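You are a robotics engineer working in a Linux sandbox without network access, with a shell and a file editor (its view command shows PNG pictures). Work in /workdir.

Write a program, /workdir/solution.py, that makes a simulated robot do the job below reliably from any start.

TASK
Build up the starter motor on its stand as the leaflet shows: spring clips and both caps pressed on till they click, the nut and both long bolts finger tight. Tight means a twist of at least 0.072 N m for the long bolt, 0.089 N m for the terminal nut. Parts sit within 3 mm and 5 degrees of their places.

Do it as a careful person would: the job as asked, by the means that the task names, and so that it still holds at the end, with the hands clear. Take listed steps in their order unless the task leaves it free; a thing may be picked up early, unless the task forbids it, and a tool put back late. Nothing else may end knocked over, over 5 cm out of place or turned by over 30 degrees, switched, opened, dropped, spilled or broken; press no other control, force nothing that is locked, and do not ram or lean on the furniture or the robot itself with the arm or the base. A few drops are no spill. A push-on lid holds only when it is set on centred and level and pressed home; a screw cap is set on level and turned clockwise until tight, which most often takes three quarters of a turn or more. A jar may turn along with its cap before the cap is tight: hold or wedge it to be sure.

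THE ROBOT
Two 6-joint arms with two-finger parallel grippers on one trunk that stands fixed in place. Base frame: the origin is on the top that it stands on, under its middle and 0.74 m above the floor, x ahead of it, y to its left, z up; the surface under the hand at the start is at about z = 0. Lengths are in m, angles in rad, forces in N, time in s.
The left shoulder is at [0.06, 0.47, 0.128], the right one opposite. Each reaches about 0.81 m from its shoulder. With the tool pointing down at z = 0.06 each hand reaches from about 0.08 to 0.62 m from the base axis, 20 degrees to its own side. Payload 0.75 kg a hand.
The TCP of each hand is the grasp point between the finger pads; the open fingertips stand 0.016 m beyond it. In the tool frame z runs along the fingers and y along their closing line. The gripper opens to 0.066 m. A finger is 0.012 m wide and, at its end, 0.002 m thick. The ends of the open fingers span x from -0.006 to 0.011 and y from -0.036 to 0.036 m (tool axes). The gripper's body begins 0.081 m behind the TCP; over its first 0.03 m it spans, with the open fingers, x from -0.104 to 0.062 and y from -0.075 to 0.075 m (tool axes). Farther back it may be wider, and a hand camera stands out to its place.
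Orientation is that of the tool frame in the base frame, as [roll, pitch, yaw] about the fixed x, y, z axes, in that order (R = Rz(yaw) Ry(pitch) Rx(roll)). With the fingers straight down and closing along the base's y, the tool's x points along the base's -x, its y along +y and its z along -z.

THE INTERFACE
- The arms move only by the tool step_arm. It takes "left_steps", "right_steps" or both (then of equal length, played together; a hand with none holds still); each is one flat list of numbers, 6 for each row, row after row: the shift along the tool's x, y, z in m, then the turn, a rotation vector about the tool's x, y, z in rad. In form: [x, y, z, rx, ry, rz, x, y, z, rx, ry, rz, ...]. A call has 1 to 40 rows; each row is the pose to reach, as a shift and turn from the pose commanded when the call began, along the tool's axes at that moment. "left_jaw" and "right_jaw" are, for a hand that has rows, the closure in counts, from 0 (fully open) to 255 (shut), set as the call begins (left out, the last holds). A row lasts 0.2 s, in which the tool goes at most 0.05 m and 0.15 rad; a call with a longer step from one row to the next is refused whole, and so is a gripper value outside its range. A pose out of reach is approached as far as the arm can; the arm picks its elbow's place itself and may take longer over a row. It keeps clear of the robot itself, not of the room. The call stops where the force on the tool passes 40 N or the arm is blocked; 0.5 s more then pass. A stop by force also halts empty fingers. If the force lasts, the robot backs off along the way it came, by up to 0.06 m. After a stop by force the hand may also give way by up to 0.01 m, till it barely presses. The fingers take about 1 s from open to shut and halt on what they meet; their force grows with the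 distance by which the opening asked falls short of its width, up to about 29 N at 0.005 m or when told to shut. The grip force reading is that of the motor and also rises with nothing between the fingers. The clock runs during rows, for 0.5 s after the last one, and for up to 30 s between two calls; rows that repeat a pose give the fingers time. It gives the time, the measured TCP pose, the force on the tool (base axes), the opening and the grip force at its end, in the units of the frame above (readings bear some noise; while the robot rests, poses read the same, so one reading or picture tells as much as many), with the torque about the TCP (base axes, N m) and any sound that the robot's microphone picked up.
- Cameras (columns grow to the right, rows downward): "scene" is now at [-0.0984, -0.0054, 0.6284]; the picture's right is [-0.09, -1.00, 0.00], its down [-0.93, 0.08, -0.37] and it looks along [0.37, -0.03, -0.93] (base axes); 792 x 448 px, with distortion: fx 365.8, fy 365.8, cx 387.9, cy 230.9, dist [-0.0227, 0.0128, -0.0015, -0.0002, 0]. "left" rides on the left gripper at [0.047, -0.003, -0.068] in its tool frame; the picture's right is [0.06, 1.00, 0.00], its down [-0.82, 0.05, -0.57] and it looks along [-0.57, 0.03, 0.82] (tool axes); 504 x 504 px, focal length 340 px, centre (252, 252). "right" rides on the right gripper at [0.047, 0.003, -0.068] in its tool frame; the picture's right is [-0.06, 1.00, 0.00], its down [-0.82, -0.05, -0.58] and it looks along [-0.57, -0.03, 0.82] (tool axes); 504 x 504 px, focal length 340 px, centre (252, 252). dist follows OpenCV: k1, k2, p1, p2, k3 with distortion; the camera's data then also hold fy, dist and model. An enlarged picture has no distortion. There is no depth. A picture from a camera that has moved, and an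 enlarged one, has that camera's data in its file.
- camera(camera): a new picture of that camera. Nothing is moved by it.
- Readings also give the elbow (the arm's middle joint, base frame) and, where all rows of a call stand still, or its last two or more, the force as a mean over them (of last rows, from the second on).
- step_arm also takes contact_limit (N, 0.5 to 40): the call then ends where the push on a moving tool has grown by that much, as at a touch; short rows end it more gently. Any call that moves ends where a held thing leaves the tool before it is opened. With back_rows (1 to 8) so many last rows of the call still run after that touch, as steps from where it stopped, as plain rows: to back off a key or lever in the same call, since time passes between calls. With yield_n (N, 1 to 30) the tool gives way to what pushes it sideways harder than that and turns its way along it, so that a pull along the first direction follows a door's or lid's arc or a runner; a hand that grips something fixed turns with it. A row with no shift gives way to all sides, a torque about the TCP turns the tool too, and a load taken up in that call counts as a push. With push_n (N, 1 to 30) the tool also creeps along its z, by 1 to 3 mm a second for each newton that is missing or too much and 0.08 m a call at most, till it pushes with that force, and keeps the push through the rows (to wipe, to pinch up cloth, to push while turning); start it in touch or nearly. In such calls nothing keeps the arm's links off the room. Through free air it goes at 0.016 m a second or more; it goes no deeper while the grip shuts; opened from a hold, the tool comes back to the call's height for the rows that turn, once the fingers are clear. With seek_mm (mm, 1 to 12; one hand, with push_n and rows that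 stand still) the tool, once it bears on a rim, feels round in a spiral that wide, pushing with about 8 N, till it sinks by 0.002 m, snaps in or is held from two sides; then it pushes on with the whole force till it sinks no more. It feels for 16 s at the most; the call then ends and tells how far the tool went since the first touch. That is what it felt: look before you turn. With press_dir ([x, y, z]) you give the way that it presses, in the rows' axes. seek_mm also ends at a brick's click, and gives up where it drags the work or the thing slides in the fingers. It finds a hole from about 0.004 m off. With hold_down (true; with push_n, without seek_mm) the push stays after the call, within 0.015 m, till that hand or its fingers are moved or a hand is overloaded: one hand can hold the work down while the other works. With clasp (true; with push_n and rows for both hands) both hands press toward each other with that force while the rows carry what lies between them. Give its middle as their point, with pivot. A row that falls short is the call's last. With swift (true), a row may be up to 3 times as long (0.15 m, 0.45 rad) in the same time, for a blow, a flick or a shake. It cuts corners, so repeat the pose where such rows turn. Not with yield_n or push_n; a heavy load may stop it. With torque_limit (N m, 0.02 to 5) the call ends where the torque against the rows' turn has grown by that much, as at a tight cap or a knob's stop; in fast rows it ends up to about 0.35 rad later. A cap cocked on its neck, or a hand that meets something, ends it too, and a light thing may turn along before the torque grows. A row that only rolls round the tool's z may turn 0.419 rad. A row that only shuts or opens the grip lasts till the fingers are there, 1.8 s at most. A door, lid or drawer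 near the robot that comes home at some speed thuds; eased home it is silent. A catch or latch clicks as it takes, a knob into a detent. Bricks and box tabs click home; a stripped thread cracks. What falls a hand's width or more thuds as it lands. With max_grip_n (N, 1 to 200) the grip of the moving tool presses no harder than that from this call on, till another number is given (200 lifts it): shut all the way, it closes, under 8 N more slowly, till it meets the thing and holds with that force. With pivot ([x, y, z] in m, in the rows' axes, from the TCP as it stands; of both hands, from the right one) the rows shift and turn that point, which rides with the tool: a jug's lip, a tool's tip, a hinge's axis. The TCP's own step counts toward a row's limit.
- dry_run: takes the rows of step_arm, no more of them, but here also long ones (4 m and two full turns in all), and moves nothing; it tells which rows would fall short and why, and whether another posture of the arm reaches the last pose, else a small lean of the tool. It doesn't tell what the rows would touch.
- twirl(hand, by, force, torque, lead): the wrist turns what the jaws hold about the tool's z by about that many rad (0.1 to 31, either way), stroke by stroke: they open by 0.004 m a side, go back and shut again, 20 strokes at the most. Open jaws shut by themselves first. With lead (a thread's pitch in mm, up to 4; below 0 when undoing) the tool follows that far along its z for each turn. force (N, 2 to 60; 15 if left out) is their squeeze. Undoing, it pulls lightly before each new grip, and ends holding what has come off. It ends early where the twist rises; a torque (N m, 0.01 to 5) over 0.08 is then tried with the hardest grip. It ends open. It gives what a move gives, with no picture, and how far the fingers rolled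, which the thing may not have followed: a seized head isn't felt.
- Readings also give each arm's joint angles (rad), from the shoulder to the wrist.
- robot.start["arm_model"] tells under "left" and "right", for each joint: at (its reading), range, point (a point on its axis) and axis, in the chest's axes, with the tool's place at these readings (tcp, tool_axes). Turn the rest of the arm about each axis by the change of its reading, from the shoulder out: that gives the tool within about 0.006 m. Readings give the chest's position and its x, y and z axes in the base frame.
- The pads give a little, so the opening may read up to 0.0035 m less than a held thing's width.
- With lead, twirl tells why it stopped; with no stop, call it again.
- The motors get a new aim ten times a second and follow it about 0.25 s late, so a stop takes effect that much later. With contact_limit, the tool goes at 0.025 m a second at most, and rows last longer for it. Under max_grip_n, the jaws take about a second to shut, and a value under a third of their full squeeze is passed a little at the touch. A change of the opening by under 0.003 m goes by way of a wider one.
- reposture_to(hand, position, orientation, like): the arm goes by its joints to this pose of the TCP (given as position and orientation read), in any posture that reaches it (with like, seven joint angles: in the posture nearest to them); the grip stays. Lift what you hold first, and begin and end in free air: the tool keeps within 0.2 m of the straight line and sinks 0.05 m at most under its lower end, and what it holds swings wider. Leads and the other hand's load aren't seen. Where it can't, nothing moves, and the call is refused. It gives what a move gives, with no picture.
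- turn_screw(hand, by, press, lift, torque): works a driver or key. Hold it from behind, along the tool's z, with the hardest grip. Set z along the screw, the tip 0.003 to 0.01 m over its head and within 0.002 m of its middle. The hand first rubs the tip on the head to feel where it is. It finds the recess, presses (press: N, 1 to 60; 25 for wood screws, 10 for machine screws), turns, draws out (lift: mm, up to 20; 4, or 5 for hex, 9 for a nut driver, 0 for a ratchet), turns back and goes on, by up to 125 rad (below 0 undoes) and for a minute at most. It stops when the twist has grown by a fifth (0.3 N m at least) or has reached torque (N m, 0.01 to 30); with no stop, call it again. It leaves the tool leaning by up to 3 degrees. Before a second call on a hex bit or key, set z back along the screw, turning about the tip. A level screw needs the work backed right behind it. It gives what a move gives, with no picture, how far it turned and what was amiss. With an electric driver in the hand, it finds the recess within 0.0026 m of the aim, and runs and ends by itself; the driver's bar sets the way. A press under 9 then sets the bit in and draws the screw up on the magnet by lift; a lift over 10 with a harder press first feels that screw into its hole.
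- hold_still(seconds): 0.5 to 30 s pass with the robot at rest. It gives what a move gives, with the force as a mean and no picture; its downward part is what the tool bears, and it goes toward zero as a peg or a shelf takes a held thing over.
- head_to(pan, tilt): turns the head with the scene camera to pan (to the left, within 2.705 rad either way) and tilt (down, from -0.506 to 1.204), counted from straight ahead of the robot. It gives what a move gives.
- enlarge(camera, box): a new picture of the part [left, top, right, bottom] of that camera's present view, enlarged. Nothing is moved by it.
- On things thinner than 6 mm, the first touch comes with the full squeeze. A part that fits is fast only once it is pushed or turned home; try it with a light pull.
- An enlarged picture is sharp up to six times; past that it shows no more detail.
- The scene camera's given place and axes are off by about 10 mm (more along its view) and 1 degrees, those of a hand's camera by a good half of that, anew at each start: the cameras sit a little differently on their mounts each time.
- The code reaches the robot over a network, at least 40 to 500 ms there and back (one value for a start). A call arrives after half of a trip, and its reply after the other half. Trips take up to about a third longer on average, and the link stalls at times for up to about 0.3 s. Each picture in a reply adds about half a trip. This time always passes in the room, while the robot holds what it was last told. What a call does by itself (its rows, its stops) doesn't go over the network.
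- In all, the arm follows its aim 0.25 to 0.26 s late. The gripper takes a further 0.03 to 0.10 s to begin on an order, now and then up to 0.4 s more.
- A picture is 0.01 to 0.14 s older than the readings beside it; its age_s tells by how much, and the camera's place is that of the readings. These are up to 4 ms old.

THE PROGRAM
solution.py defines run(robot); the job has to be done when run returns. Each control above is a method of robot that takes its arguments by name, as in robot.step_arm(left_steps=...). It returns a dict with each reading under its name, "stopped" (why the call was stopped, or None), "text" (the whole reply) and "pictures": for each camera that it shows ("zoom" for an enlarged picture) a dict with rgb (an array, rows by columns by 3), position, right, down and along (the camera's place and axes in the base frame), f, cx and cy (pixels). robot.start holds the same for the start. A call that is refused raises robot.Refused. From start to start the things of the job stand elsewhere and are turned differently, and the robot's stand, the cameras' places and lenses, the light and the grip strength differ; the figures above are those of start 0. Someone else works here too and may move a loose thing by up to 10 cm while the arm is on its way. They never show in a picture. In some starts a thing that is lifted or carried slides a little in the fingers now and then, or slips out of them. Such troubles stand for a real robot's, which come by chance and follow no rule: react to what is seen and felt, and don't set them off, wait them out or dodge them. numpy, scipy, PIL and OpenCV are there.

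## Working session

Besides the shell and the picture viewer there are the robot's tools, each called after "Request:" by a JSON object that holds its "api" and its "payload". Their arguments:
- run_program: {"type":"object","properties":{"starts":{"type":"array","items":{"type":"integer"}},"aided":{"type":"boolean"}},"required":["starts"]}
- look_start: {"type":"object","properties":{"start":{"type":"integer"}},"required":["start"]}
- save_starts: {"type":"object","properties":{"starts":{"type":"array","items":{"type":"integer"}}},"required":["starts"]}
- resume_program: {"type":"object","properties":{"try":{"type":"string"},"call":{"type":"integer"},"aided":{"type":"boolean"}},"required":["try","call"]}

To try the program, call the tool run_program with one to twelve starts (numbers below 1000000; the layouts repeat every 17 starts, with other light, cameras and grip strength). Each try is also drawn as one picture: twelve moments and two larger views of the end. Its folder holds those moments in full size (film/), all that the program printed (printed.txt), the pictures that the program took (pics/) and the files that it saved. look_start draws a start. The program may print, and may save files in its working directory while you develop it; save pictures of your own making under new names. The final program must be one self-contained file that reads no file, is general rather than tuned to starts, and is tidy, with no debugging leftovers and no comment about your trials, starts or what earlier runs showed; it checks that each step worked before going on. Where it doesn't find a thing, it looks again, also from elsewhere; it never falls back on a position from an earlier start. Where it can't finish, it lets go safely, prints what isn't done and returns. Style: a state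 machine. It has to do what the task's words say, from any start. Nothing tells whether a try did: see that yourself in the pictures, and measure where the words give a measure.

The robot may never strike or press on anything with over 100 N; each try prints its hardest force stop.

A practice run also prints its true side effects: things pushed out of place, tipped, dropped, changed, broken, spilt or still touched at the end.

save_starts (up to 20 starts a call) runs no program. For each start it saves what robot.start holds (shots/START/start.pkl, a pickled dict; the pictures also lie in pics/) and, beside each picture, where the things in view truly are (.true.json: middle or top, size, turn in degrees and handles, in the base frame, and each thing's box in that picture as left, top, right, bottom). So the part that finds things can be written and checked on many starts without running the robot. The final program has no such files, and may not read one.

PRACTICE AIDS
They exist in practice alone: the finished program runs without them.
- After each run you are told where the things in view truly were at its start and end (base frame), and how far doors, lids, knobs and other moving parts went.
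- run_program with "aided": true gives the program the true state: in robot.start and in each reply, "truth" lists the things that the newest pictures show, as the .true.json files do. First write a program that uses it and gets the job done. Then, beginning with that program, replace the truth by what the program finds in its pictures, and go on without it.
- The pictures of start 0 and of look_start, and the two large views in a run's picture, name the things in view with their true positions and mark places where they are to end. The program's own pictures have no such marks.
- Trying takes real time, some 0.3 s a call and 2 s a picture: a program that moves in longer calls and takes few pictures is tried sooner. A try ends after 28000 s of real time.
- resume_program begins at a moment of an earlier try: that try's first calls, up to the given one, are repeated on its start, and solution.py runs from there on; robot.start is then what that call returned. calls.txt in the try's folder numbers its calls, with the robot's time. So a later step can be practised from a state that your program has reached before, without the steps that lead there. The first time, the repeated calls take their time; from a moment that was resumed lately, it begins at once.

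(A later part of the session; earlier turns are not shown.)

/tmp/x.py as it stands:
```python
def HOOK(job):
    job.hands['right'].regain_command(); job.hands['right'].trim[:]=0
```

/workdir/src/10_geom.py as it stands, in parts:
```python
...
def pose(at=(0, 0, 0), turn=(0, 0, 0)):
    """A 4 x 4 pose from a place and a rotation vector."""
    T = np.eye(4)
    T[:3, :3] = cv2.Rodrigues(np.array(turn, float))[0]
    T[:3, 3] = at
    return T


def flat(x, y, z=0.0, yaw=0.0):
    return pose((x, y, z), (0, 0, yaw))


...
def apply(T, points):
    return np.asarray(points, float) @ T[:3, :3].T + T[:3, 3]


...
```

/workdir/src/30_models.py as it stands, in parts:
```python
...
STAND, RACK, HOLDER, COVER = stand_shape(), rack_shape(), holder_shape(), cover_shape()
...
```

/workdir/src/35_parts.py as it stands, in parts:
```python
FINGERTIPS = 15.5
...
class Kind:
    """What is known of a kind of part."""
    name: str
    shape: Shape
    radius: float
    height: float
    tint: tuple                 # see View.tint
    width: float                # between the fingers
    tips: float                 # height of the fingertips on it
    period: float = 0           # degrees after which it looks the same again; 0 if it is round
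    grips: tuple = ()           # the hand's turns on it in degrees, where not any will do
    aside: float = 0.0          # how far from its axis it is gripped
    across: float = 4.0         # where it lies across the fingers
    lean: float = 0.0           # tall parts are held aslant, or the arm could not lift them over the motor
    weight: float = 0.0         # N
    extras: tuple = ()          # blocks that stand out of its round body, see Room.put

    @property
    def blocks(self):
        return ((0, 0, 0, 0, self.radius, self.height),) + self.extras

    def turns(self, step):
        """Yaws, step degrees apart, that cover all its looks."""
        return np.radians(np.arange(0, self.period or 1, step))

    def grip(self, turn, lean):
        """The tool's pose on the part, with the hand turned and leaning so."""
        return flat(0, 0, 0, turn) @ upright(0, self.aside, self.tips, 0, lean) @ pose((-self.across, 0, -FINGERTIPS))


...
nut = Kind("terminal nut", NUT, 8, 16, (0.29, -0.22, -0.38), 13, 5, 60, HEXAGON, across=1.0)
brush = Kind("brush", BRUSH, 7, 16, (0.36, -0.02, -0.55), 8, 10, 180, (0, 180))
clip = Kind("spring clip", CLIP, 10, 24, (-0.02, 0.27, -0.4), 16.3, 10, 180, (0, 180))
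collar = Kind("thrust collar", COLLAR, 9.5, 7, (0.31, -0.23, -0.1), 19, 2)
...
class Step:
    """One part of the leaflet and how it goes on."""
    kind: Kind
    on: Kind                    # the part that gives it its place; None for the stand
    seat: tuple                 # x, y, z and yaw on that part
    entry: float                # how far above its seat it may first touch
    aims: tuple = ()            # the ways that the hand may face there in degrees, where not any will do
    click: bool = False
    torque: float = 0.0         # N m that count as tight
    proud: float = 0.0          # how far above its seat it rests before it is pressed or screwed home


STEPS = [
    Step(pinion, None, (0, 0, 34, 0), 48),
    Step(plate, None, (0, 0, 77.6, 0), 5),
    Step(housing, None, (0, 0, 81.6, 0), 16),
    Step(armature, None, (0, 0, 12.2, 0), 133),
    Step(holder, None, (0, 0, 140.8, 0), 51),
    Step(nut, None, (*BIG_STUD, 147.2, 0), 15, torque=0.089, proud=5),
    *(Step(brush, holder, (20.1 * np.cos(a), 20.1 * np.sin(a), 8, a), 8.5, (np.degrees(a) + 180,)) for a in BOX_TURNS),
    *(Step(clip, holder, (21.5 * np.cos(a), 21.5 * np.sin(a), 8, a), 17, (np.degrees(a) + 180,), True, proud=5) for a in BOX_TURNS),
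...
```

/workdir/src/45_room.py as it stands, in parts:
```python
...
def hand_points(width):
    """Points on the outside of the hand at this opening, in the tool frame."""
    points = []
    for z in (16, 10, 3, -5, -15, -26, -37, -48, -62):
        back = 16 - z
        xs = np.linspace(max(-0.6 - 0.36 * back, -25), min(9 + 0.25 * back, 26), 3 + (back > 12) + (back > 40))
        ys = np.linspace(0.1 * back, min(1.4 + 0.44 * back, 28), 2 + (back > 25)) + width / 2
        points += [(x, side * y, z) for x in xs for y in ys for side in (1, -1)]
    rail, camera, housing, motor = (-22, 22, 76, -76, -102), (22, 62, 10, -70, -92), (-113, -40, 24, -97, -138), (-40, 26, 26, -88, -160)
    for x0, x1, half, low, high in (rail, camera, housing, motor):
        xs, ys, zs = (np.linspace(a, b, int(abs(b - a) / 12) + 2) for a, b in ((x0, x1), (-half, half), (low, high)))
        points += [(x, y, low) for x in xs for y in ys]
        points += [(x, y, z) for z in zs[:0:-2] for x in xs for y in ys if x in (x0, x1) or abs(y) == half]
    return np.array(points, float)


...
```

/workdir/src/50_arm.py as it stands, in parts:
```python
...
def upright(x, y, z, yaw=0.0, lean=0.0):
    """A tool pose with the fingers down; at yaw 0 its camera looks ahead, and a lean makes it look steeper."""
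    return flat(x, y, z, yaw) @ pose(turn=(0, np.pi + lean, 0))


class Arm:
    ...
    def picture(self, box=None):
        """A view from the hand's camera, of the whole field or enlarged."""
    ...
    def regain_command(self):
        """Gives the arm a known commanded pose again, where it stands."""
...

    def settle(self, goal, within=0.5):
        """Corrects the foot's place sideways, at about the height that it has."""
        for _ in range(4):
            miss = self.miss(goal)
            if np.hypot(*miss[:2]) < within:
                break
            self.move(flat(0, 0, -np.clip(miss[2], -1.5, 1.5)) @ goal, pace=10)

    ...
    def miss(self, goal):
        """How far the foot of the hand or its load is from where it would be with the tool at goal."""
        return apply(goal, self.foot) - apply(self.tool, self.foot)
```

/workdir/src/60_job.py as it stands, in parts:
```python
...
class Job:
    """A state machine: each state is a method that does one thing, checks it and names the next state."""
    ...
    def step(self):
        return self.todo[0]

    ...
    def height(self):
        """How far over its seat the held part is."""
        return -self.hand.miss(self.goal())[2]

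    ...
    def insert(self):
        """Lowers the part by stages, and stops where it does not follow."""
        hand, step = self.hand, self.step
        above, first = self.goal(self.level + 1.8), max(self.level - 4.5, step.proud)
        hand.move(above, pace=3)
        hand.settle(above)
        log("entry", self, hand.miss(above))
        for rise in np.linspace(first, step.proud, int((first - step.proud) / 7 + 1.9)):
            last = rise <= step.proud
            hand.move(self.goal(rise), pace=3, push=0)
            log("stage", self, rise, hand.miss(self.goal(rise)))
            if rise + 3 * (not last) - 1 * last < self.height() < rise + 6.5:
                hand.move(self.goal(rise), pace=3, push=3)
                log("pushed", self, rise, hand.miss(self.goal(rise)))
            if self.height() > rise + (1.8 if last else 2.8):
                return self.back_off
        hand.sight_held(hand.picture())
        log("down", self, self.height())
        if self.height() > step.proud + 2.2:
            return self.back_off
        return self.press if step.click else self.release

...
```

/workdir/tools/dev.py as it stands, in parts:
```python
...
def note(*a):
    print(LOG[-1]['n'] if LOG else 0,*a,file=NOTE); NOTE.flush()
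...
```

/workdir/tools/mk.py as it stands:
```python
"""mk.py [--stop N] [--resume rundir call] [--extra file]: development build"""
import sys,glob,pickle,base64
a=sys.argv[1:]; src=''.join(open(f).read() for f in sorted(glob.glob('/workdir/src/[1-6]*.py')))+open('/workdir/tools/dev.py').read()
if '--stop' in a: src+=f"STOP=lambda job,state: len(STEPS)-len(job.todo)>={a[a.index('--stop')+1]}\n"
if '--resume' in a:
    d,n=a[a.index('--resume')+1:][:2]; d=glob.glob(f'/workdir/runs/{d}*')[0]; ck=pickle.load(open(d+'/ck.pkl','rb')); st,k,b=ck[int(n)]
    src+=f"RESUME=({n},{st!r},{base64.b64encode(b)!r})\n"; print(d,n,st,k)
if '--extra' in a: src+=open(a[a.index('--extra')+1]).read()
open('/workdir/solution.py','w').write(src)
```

```bash
cd /workdir && cat runs/017_start1/note.txt | grep -v "sight motor\|sight HOLDER\| hold \|guard" | cut -c1-150
```

```text
294 [431s] APPROACH 
294   grip 13.5
297     sight BRUSH 0.71 148 [ 0.3 -0.5 -0.4 -0.2  0.1 -0.5] ± [0.5 0.1 1.3 0.6 0.7]
297   part [ 0.2 -0.4 -0.  -0.   0.  -0.5] [ -21.1 -306.2   -0. ] 133 TRUE er brush [ -21.5 -307. ] z[0, 16] yaw -46.0 tilt 0
297 [436s] GRASP 
300   lowered [1.1 0.3 1.6]
301   grasped 6.7
302   lifted [0.4 2.7 2.3]
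303     held BRUSH 0.81 58 [ 0.9 -0.  -0.4 -0.4  1.  -0.2] ± [0.4 0.2 0.8 0.9 0.6]
303 [444s] BRING 
304 [449s] ALIGN 
305     held BRUSH 0.72 79 [-0.3  0.4  0.9  0.5 -1.1 -0.7] ± [0.4 0.1 0.8 0.6 0.6]
305   align [-0.3 -0.6 -6.1] [ 1.2 -0.4  0.7]
307     held BRUSH 0.76 90 [-0.4  0.   1.  -0.5 -0.5 -0. ] ± [0.4 0.1 0.8 0.6 0.6]
307   align [-0.4 -0.8 -1.3] [-0.5 -0.4 -0. ]
307 [451s] INSERT 
308   entry [-0.2 -0.  -1.5]
309   stage 4.0 [-0.4  0.4 -0.1]
310   stage 0.0 [-0.4  0.3 -3.7]
311   pushed 0.0 [-0.4  0.3 -3.7]
311 [457s] BACK_OFF 
311   missed [ 0.4 -0.3] 8.5 [-0.2  0.2]
312 [458s] ALIGN 
313     held BRUSH 0.72 91 [-0.3 -0.   0.8 -0.4 -0.5  0. ] ± [0.4 0.1 0.8 0.6 0.6]
313   align [-0.5 -0.4  1.5] [-0.1 -0.5 -0.1]
313 [458s] INSERT 
315   entry [-0.4  0.2  0.7]
316   stage 4.0 [-0.5  0.4 -0.5]
317   stage 0.0 [-0.5  0.4 -3.8]
318   pushed 0.0 [-0.6  0.3 -3.9]
318 [465s] BACK_OFF 
318   missed [ 0.4 -0.1] 8.5 [-0.4  0.2]
319 [466s] ALIGN 
320     held BRUSH 0.71 90 [-0.   0.   0.2  0.3 -0.2 -0.4] ± [0.4 0.1 0.8 0.6 0.6]
320   align [ 0.9 -1.3  2. ] [0.  0.3 0.3]
322     held BRUSH 0.67 85 [-0.1  0.   0.3  0.2 -0.3 -0.4] ± [0.4 0.1 0.8 0.7 0.6]
322   align [ 1.  -0.8  0.7] [ 0.2 -0.1  0. ]
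322 [468s] INSERT 
326   entry [0.1 0.4 1.4]
327   stage 4.0 [-0.2 -0.1 -3.1]
328   pushed 4.0 [-0.2  0.  -3. ]
328 [476s] BACK_OFF 
328   missed [-0.2  0.2] 8.5 [-0.6 -0.6]
329 [477s] ALIGN 
330     held BRUSH 0.73 89 [-0.3  0.   0.7 -0.2 -0.2 -0.2] ± [0.4 0.1 0.8 0.6 0.6]
330   align [-1.  -1.6 -1. ] [-0.2  0.  -0.1]
332     held BRUSH 0.72 91 [-0.3 -0.   0.7 -0.4 -0.4 -0.1] ± [0.4 0.1 0.8 0.6 0.6]
332   align [ 0.1 -0.3  1. ] [ 0.1 -0.5 -0.2]
332 [479s] INSERT 
334   entry [ 0.2  0.1 -1.5]
335   stage 4.0 [-0.6 -1.  -3.5]
336   pushed 4.0 [-0.9  0.   0. ]
337   stage 0.0 [-0.9 -0.1 -3.9]
338   pushed 0.0 [-1.  -0.1 -3.9]
338 [488s] BACK_OFF 
338   missed [ 0.4 -0.5] 8.5 [0.2 0.8]
339 [489s] ALIGN 
340     held BRUSH 0.73 90 [-0.2  0.1  0.5  0.1 -0.2 -0.2] ± [0.4 0.1 0.8 0.6 0.6]
340   align [-0.6 -1.   0.5] [-0.2  0.2 -0.2]
340 [489s] INSERT 
342   entry [ 0.3  0.3 -2. ]
343   stage 4.0 [-0.8 -0.9 -4.1]
344   pushed 4.0 [-0.8 -1.1 -4. ]
344 [495s] BACK_OFF 
344   missed [1.  1.9] 8.5 [-0.8 -0.4]
345 [496s] ALIGN 
346     held BRUSH 0.75 92 [-0.3 -0.1  0.8 -0.6 -0.4 -0.1] ± [0.4 0.1 0.8 0.6 0.6]
346   align [-0.8 -0.6  0.7] [-0.4 -0.3 -0.1]
346 [496s] INSERT 
351   entry [-0.7 -0.1  1.6]
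352   stage 4.0 [-1.2 -0.2 -0.7]
353   stage 0.0 [-1.  -0.1 -3.8]
354   pushed 0.0 [-1.1 -0.2 -3.8]
354 [506s] BACK_OFF 
354   missed [ 0.3 -0.2] 8.5 [-0.8 -0.4]
355 [507s] ALIGN 
356     held BRUSH 0.68 91 [-0.2  0.   0.5  0.1 -0.3 -0.4] ± [0.4 0.1 0.8 0.6 0.6]
356   align [-0.  -1.5  0.2] [-0.2  0.1  0.2]
356 [507s] INSERT 
357   entry [-0.2  0.  -2.4]
358   stage 4.0 [-1.   0.2  0. ]
359   stage 0.0 [-1.   0.1 -3.7]
360   pushed 0.0 [-1.  -0.  -3.8]
360 [513s] BACK_OFF 
360   missed [ 0.2 -0.4] 8.5 [-0.2  0.8]
361 [515s] ALIGN 
362     held BRUSH 0.72 91 [-0.1  0.   0.5 -0.1 -0.6 -0.2] ± [0.4 0.1 0.8 0.6 0.6]
362   align [-0.6 -1.8  1. ] [-0.1 -0.2  0.2]
364     held BRUSH 0.7 90 [-0.2 -0.   0.4 -0.   0.  -0.5] ± [0.4 0.1 0.8 0.6 0.6]
364   align [-0.3 -2.  -6.1] [-0.4  0.2  0.2]
366     held BRUSH 0.71 90 [-0.1  0.   0.4  0.  -0.2 -0.4] ± [0.4 0.1 0.8 0.6 0.6]
366   align [-0.6 -2.1 -4.1] [-0.4  0.1 -0.2]
367 [520s] INSERT 
368   entry [ 0.4 -0.   1.2]
369   stage 4.0 [-0.  -0.2 -3.6]
370   pushed 4.0 [-0.4  1.4  0.5]
371   stage 0.0 [-0.5  1.2 -3.5]
372   pushed 0.0 [-0.6  1.1 -3.5]
372 [527s] BACK_OFF 
372   trouble the brush does not go in
```

```bash
cd /workdir && ls runs/017_start1/film; python -c "
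import cv2,glob
for f in sorted(glob.glob('runs/017_start1/film/*'))[-3:]: print(f,cv2.imread(f).shape)
print(cv2.imread('runs/017_start1/film.png').shape)"
```

```text
00_309s.png
01_326s.png
02_343s.png
03_363s.png
04_385s.png
05_405s.png
06_405s.png
07_427s.png
08_451s.png
09_476s.png
10_502s.png
11_527s.png
runs/017_start1/film/09_476s.png (400, 640, 3)
runs/017_start1/film/10_502s.png (400, 640, 3)
runs/017_start1/film/11_527s.png (400, 640, 3)
(1000, 1280, 3)
```

```bash
cd /workdir && python -c "
import cv2
im=cv2.imread('runs/017_start1/film.png'); cv2.imwrite('/tmp/a.png',im[600:])"
```

```text
(no output)
```

View /tmp/a.png

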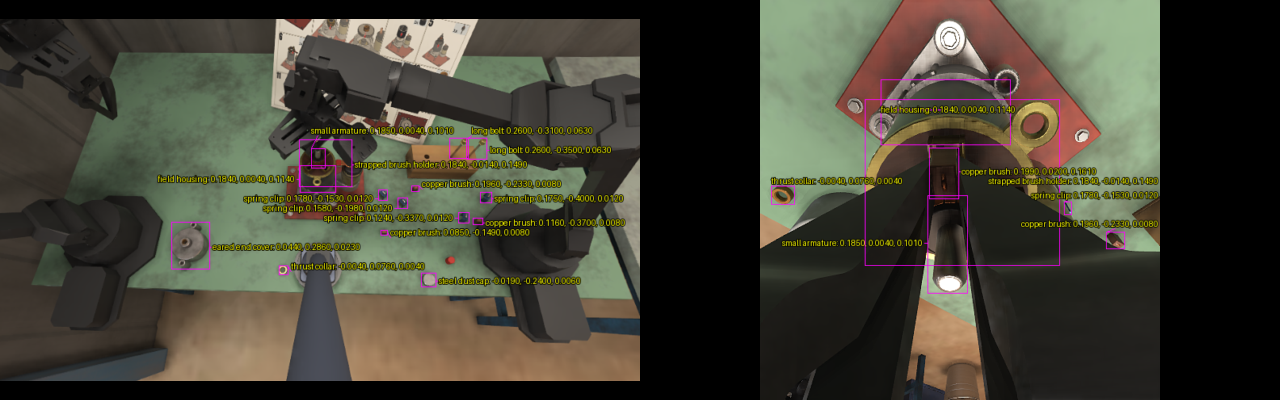

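```bash
cd /workdir
python - <<'E'
def sub(f,a,b):
    s=open(f).read(); assert a in s,(f,a); open(f,'w').write(s.replace(a,b,1))
P='/workdir/src/35_parts.py'
sub(P,"across: float = 4.0 ","across: float = 2.0 ")
sub(P,'8, 10, 180, (0, 180))','8, 10, 180, (0, 180), across=0.0)')
sub(P,'16.3, 10, 180, (0, 180))','16.3, 10, 180, (0, 180), across=1.0)')
sub('/workdir/src/45_room.py',"np.linspace(max(-0.6 - 0.36 * back, -25),","np.linspace(np.clip(-0.6 - 0.36 * back, -25, -6),")
E
python tools/mk.py --resume 016_start1 293 --extra /tmp/x.py
```

```text
/workdir/runs/016_start1 293 approach 6
```

Request:
{"api": "resume_program", "payload": {"try": "016_start1", "call": 293}}

```text
start 1: the program ran to its end; ended at 612 s after 139 calls; force stops 0; side effects: sm brush holder is still touched; sm brush is still touched; picture: runs/018_start1/film.png
truly, at the start (base frame, m): drive pinion middle [0.257, 0.17, 0.022], turned -73.0 degrees; round centre plate middle [0.367, 0.274, 0.01], turned -84.0 degrees; field housing middle [0.158, 0.142, 0.032], turned -91.0 degrees; small armature middle [0.26, -0.253, 0.093], turned -90.0 degrees; strapped brush holder middle [0.165, 0.311, 0.008], turned -84.0 degrees; thrust collar middle [-0.004, 0.076, 0.004], turned -67.0 degrees; eared end cover middle [0.044, 0.286, 0.023], turned -96.0 degrees; copper brush middle [0.196, -0.233, 0.008], turned -78.0 degrees; copper brush middle [0.085, -0.149, 0.008], turned -93.0 degrees; copper brush middle [0.164, -0.302, 0.008], turned -46.0 degrees; copper brush middle [0.116, -0.37, 0.008], turned -108.0 degrees; spring clip middle [0.178, -0.153, 0.012], turned -48.0 degrees; spring clip middle [0.158, -0.198, 0.012], turned -55.0 degrees; spring clip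 middle [0.124, -0.337, 0.012], turned -106.0 degrees; spring clip middle [0.175, -0.4, 0.012], turned -127.0 degrees; long bolt middle [0.26, -0.31, 0.063], turned -90.0 degrees
truly, at the end (base frame, m): field housing middle [0.184, 0.004, 0.114], turned -109.0 degrees; small armature middle [0.185, 0.004, 0.101], turned -71.0 degrees; strapped brush holder middle [0.184, -0.014, 0.149], turned -90.0 degrees; thrust collar middle [-0.004, 0.076, 0.004], turned -67.0 degrees; eared end cover middle [0.044, 0.286, 0.023], turned -96.0 degrees; copper brush middle [0.171, -0.01, 0.159], turned 45.0 degrees; copper brush middle [0.199, 0.019, 0.157], turned 45.0 degrees; copper brush middle [0.116, -0.37, 0.008], turned -108.0 degrees; spring clip middle [0.178, -0.153, 0.012], turned -48.0 degrees; spring clip middle [0.158, -0.198, 0.012], turned -55.0 degrees; spring clip middle [0.124, -0.337, 0.012], turned -106.0 degrees; spring clip middle [0.175, -0.4, 0.012], turned -127.0 degrees; terminal nut middle [0.185, -0.057, 0.155], turned -99.0 degrees; steel dust cap middle [-0.019, -0.24, 0.006], turned -87.0 degrees; rubber terminal cap middle [0.023, -0.292, 0.008], turned -72.0 degrees; leaflet middle [0.471, -0.092, 0.133], turned -107.0 degrees
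```

```bash
cd /workdir && cat > tools/n.sh <<'E'
#!/bin/bash
# n.sh run [from] [to]: the gist of a run's notes
awk -v a=${2:-0} -v b=${3:-99999} '!($1 ~ /^[0-9]+$/) || ($1>=a && $1<=b)' /workdir/runs/$1*/note.txt | grep -v "sight motor\|sight HOLDER\|sight ARMA\|sight COVER\| guard \| grip [0-9-]\|GRASP\|BRING\|RELEASE\|VERIFY\|BOOK\|INSERT\|ALIGN\|APPROACH\|BACK_OFF\|  said" | sed 's/ ±.*//; s/  */ /g; s/\[ /[/g; s/ *$//' | cut -c1-150 | awk '{n=$1; if(n==p){$1=""; printf " |%s",$0} else printf "\n%s",$0; p=n} END{print ""}'
E
chmod +x tools/n.sh; tools/n.sh 018
```

```text
297 sight BRUSH 0.74 148 [-0.5 0.8 -0.2 0.2 -0.1 9.5] | part [0.3 -0.7 -0. -0. 0. -0.5] [-21. -305.9 -0. ] 133
300 lowered [-0.4 -1.4 -1.1]
301 grasped 7.0
302 lifted [1. 1.7 2.6]
303 held BRUSH 0.8 41 [0.9 0.1 -0.2 -0.1 -0.3 0.2] | hold 0.9 [0.8 0.1 -0. -0.1 -0.2 0.2]
305 held BRUSH 0.65 46 [-0.2 0.5 0.2 0. 1.9 0. ] | hold 4.2 [0.5 0.5 0.3 -0. 1.4 0.1] | align [0.3 -0.8 -3.5] [-1. 1.1 0.2]
310 entry [-0.2 2. 1.6]
311 stage 4.0 [-0.7 0.3 -2.5]
312 stage 0.0 [-0.2 0.5 -1.2]
313 pushed 0.0 [-0. 0.6 0.5]
314 held BRUSH 0.79 22 [0.1 -0.2 -0. -0. 0.2 0.1] | hold 2.7 [0.9 0.3 0.1 -0. 0.5 0.1] | down -0.9
318 sight BRUSH 0.61 119 [-0.9 -0.5 -1.4 -1.4 1.3 -0.9] | verify felt [-0.2 -0.7 0.9 -0.5 0.4 -0.2] seen [0.1 0.1 -0.4 0.9 0.4 -1.1] | [464s] CHOOSE brush
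321 sight BRUSH 0.72 148 [-0.1 -0.5 -0.5 -0.1 -0.1 -2.3] | part [-0.2 -0.4 -0. -0. -0. -2.3] [-99.2 -154.7 -0. ] 85
324 lowered [-0.2 -1.1 -1.3]
325 grasped 6.6
326 lifted [0.4 0.6 1.3]
327 held BRUSH 0.79 45 [1.2 -0.1 -3.1 0.2 4.3 -0.6] | hold 20.8 [0.4 0. -1.6 0.1 2.9 -0.4]
329 held BRUSH 0.76 44 [-0.5 0. 0.8 0.1 1.4 -0.3] | hold 15.3 [-0.3 0.1 -0.2 0.1 3.1 -0.5] | align [0.8 -2.4 -5.2] [-0.3 -0.4 0.4]
331 held BRUSH 0.64 44 [-0.1 -0.1 -0.1 0.1 1. -0.2] | hold 13.7 [-0.4 0. 0.1 0.2 3. -0.4] | align [-0.2 -0.9 -0.2] [0. 0. -0.]
336 entry [0.6 1.4 -1.3]
337 stage 4.0 [0.1 -0.1 -0.6]
338 stage 0.0 [0. -0.3 -0.5]
339 pushed 0.0 [0. -0.4 -0.4]
340 held BRUSH 0.69 19 [0.4 0. 0.7 0.2 -5.9 -0.1] | hold 3.5 [-0.4 0. 0.7 0.1 -0.8 -0.1] | down 0.9
344 sight BRUSH 0.63 110 [-0.5 0.4 0.9 0.5 0.7 -1.7] | verify felt [-0.1 0.5 1. -2.9 -2.5 0.2] seen [-0. 1. 1.5 -2.1 -2.3 -1.4] | [504s] CHOOSE brush
347 sight BRUSH 0.69 115 [-0.3 -0.3 -0.3 -0.1 -0.2 5.4] | part [0.6 0.2 -0. 0. 0. -4.7] [11. -237.6 -0. ] 100
350 lowered [0. -1.1 -0.5]
351 grasped 7.0
352 lifted [0. -0.9 -0.3]
353 held BRUSH 0.86 39 [-1.7 -0.1 0.1 -0.4 0.3 -0.3] | hold 3.0 [-1.3 -0.1 0.4 -0.3 0.2 -0.2]
355 held BRUSH 0.63 43 [0.8 -0.1 0.4 -0.6 1.5 -0.4] | hold 5.5 [-0.5 -0.2 0.8 -0.6 1.5 -0.4] | align [0. 1.5 -5.3] [-1.1 0.9 0.2]
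357 held BRUSH 0.69 43 [-0.2 0.1 0. 0.1 0.9 0.1] | hold 5.1 [-0.7 0.1 0.8 -0.1 1.8 -0.1] | align [-1.2 1.5 2.3] [0.5 0.6 -0.3]
359 held BRUSH 0.65 43 [0.4 -0.1 0.4 -0.1 0.5 -0.1] | hold 5.3 [-0.4 0. 0.9 -0.2 1.7 -0.1] | align [-0.5 1.7 1.1] [0.5 0.2 -0.1]
365 entry [0.1 0.7 1.7]
366 stage 4.0 [-0.9 -0.8 -1. ]
367 stage 0.0 [-0.5 -1.3 -3.4]
368 pushed 0.0 [0.1 -1.1 -3.1] | missed [-0.1 1.1] 8.5 [0. -0.2]
370 held BRUSH 0.73 43 [-0. -0.2 0.1 -0.5 0.6 -0.3] | hold 6.7 [-0.6 -0.1 0.9 -0.5 1.8 -0.2] | align [0.2 0.7 2.2] [-0.5 -0.1 0.1]
372 entry [0.2 -0.1 0.4]
373 stage 4.0 [0.4 -0.8 -2.8]
374 stage 0.0 [0.6 0.5 -2.2]
375 pushed 0.0 [0.7 0.5 -2.1] | missed [-0.7 -0.7] 8.5 [0.2 0. ]
377 held BRUSH 0.69 42 [0.6 0. 0.5 0.2 0.3 0.3] | hold 5.2 [-0.2 -0. 1. -0.1 1.5 0.1] | align [0.4 1.6 0.7] [0.1 0.1 -0.4]
379 held BRUSH 0.67 42 [-0.2 0.3 0. 0.3 0.6 -0. ] | hold 6.4 [-0.5 0.3 0.8 0.2 1.6 -0.1] | align [-0.7 -1.6 -1.4] [-0.7 0.4 0.1]
381 held BRUSH 0.68 42 [0.8 -0.3 0.6 0.1 0.3 0.3] | hold 6.0 [-0.1 0. 1.1 0.2 1.4 0.3] | align [0. 1.4 1. ] [0. 0. -0.3]
384 entry [-0.1 -0. 0.8]
385 stage 4.0 [-0.4 -0.1 -1.7]
386 stage 0.0 [-0.4 -0.4 -3.2]
387 pushed 0.0 [-0.3 -0.9 -3.3] | missed [0.5 0.9] 8.5 [0.2 -0.2]
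389 held BRUSH 0.66 44 [0.9 -0.2 0.8 -0.2 0.3 0.1] | hold 7.0 [0.4 -0.1 1.3 0. 1.2 0.2] | align [0.4 1.1 0.8] [-0.3 -0.3 0.3]
390 entry [0. -0.2 0.1]
391 stage 4.0 [0.5 -0.3 -1.6]
392 stage 0.0 [0.2 -0.4 -3.4]
393 pushed 0.0 [0.2 -0.4 -3.6] | missed [0. 0.2] 8.5 [0.4 -0.4]
395 held BRUSH 0.72 42 [-0.7 0.1 -0.1 0.2 1.1 0.1] | hold 5.6 [-0.5 0.1 0.9 0.2 1.8 0.2] | align [-0.2 1. 2.8] [-0.9 0.6 0.1]
399 entry [0. -0.2 -3.1]
400 stage 4.0 [0.8 0.1 -0.4]
401 stage 0.0 [0.8 0. -2.3]
402 pushed 0.0 [0.7 -0. -2.4] | missed [-0.3 -0.4] 8.5 [0.6 -0.4]
404 held BRUSH 0.66 42 [-0. -0.1 0.1 -0.1 0.6 -0.1] | hold 5.2 [-0.6 0.1 0.8 0. 1.8 0.1] | align [-0.2 0.3 -0.2] [-0.7 -0. 0. ]
406 entry [0.3 -0.1 -1.4]
407 stage 4.0 [0.7 0.1 -1.8]
408 stage 0.0 [0.7 -0. -2.5]
409 pushed 0.0 [0.8 0.1 -2.5] | missed [-0.2 -0.5] 8.5 [0.8 -0.2]
411 held BRUSH 0.67 42 [0.2 -0.2 0.2 -0.3 0.5 -0.2] | hold 5.1 [-0.5 -0.1 0.8 -0.2 1.7 -0.1] | align [-0.8 0. -1.3] [-0.7 -0.2 0. ]
416 entry [-0.9 0.1 1.1]
417 stage 4.0 [-1.1 0.2 -4.5]
418 pushed 4.0 [2.2 0.8 2. ]
419 stage 0.0 [1.6 -0.6 -2.4]
420 pushed 0.0 [1.4 -0.6 -2.5] | missed [-0.6 0.4] 8.5 [0.8 -0.2]
422 held BRUSH 0.68 41 [-0. -0.1 0.1 -0.3 0.4 -0.2] | hold 5.2 [-0.6 -0.1 0.8 -0.4 1.6 -0.2] | align [-1.6 0.1 -1.4] [-0.2 0. 0.1]
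424 held BRUSH 0.68 41 [0.1 -0.1 0.2 -0.4 0.5 -0.2] | hold 5.9 [-0.6 -0.2 0.8 -0.5 1.6 -0.3] | align [-1.2 0.6 -0.7] [-0.2 0. 0.2]
429 entry [0.6 -0.6 -0.3]
430 stage 4.0 [0.9 -0.3 0.2]
431 stage 0.0 [0.7 -0.3 -2.7]
432 pushed 0.0 [0.7 -0.4 -2.7] | trouble the brush does not go in
```

```bash
cd /workdir && python - <<'E'
def sub(f,a,b):
    s=open(f).read(); assert a in s,(f,a); open(f,'w').write(s.replace(a,b,1))
P='/workdir/src/35_parts.py'; J='/workdir/src/60_job.py'
sub(P,'''        return flat(0, 0, 0, turn) @ upright(0, self.aside, self.tips, 0, lean) @ pose((-self.across, 0, -FINGERTIPS))
''','''        T = flat(0, 0, 0, turn) @ upright(0, self.aside, 0, 0, lean) @ pose((-self.across, 0, -FINGERTIPS))
        return flat(0, 0, self.tips - apply(T, [(9, 0, FINGERTIPS), (-1, 0, FINGERTIPS), (-6, 0, 13)])[:, 2].min()) @ T
''')
sub(P,'8, 10, 180, (0, 180), across=0.0)','8, 10.5, 180, (0, 180), across=0.0)')
sub(P,'''before it is pressed or screwed home
''','''before it is pressed or screwed home
    drop: float = 2.2           # from how far above that it finds its way alone
''')
sub(P,"8.5, (np.degrees(a) + 180,))","8.5, (np.degrees(a) + 180,), drop=4.5)")
sub(J,"(1.8 if last else 2.8)","(step.drop if last else 2.8)")
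sub(J,"step.proud + 2.2:","step.proud + step.drop + 0.4:")
sub(J,"if rise + 3 * (not last) - 1 * last < self.height() < rise + 6.5:","if (0.5 if last else 2.8) < self.height() - rise < 6.5:")
sub('/workdir/src/50_arm.py',"        for _ in range(4):\n            miss = self.miss(goal)","        for _ in range(2):\n            miss = self.miss(goal)")
sub('/workdir/src/50_arm.py',"def settle(self, goal, within=0.5)","def settle(self, goal, within=0.6)")
E
cat > /tmp/x.py <<'E'
def HOOK(job):
    job.hands['right'].regain_command(); job.hands['right'].trim[:]=0
    job.todo=[STEPS[6],STEPS[10]]+STEPS[14:]
    real=Job.back_off
    def back_off(self):
        if len(self.misses)>=3:
            self.hand.picture(); return self.press if self.step.click else self.release
        self.hand.picture()
        return real(self)
    Job.back_off=back_off
E
python tools/mk.py --resume 016_start1 293 --extra /tmp/x.py
```

```text
/workdir/runs/016_start1 293 approach 6
```

Request:
{"api": "resume_program", "payload": {"try": "016_start1", "call": 293, "aided": true}}

```text
start 1: the program ran to its end; ended at 1028 s after 363 calls; force stops 0; side effects: none; picture: runs/019_start1/film.png
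truly, at the start (base frame, m): drive pinion middle [0.257, 0.17, 0.022], turned -73.0 degrees; round centre plate middle [0.367, 0.274, 0.01], turned -84.0 degrees; field housing middle [0.158, 0.142, 0.032], turned -91.0 degrees; small armature middle [0.26, -0.253, 0.093], turned -90.0 degrees; strapped brush holder middle [0.165, 0.311, 0.008], turned -84.0 degrees; thrust collar middle [-0.004, 0.076, 0.004], turned -67.0 degrees; eared end cover middle [0.044, 0.286, 0.023], turned -96.0 degrees; copper brush middle [0.196, -0.233, 0.008], turned -78.0 degrees; copper brush middle [0.085, -0.149, 0.008], turned -93.0 degrees; copper brush middle [0.164, -0.302, 0.008], turned -46.0 degrees; copper brush middle [0.116, -0.37, 0.008], turned -108.0 degrees; spring clip middle [0.178, -0.153, 0.012], turned -48.0 degrees; spring clip middle [0.158, -0.198, 0.012], turned -55.0 degrees; spring clip middle [0.124, -0.337, 0.012], turned -106.0 degrees; spring clip middle [0.175, -0.4, 0.012], turned -127.0 degrees; long bolt middle [0.26, -0.31, 0.063], turned -90.0 degrees
truly, at the end (base frame, m): field housing middle [0.184, 0.004, 0.114], turned -109.0 degrees; small armature middle [0.185, 0.005, 0.101], turned -70.0 degrees; strapped brush holder middle [0.184, -0.014, 0.149], turned -90.0 degrees; eared end cover middle [0.185, 0.005, 0.172], turned -90.0 degrees; copper brush middle [0.196, -0.233, 0.008], turned -78.0 degrees; copper brush middle [0.085, -0.149, 0.008], turned -93.0 degrees; copper brush middle [0.116, -0.37, 0.008], turned -108.0 degrees; spring clip middle [0.158, -0.198, 0.012], turned -55.0 degrees; spring clip middle [0.124, -0.337, 0.012], turned -106.0 degrees; spring clip middle [0.175, -0.4, 0.012], turned -127.0 degrees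; long bolt middle [0.228, 0.005, 0.132], turned -110.0 degrees; long bolt middle [0.142, 0.005, 0.132], turned -118.0 degrees; terminal nut middle [0.185, -0.057, 0.155], turned -99.0 degrees; steel dust cap middle [0.185, 0.004, 0.191], turned -150.0 degrees; rubber terminal cap middle [0.185, -0.078, 0.15], turned -93.0 degrees; leaflet middle [0.471, -0.092, 0.133], turned -107.0 degrees
```

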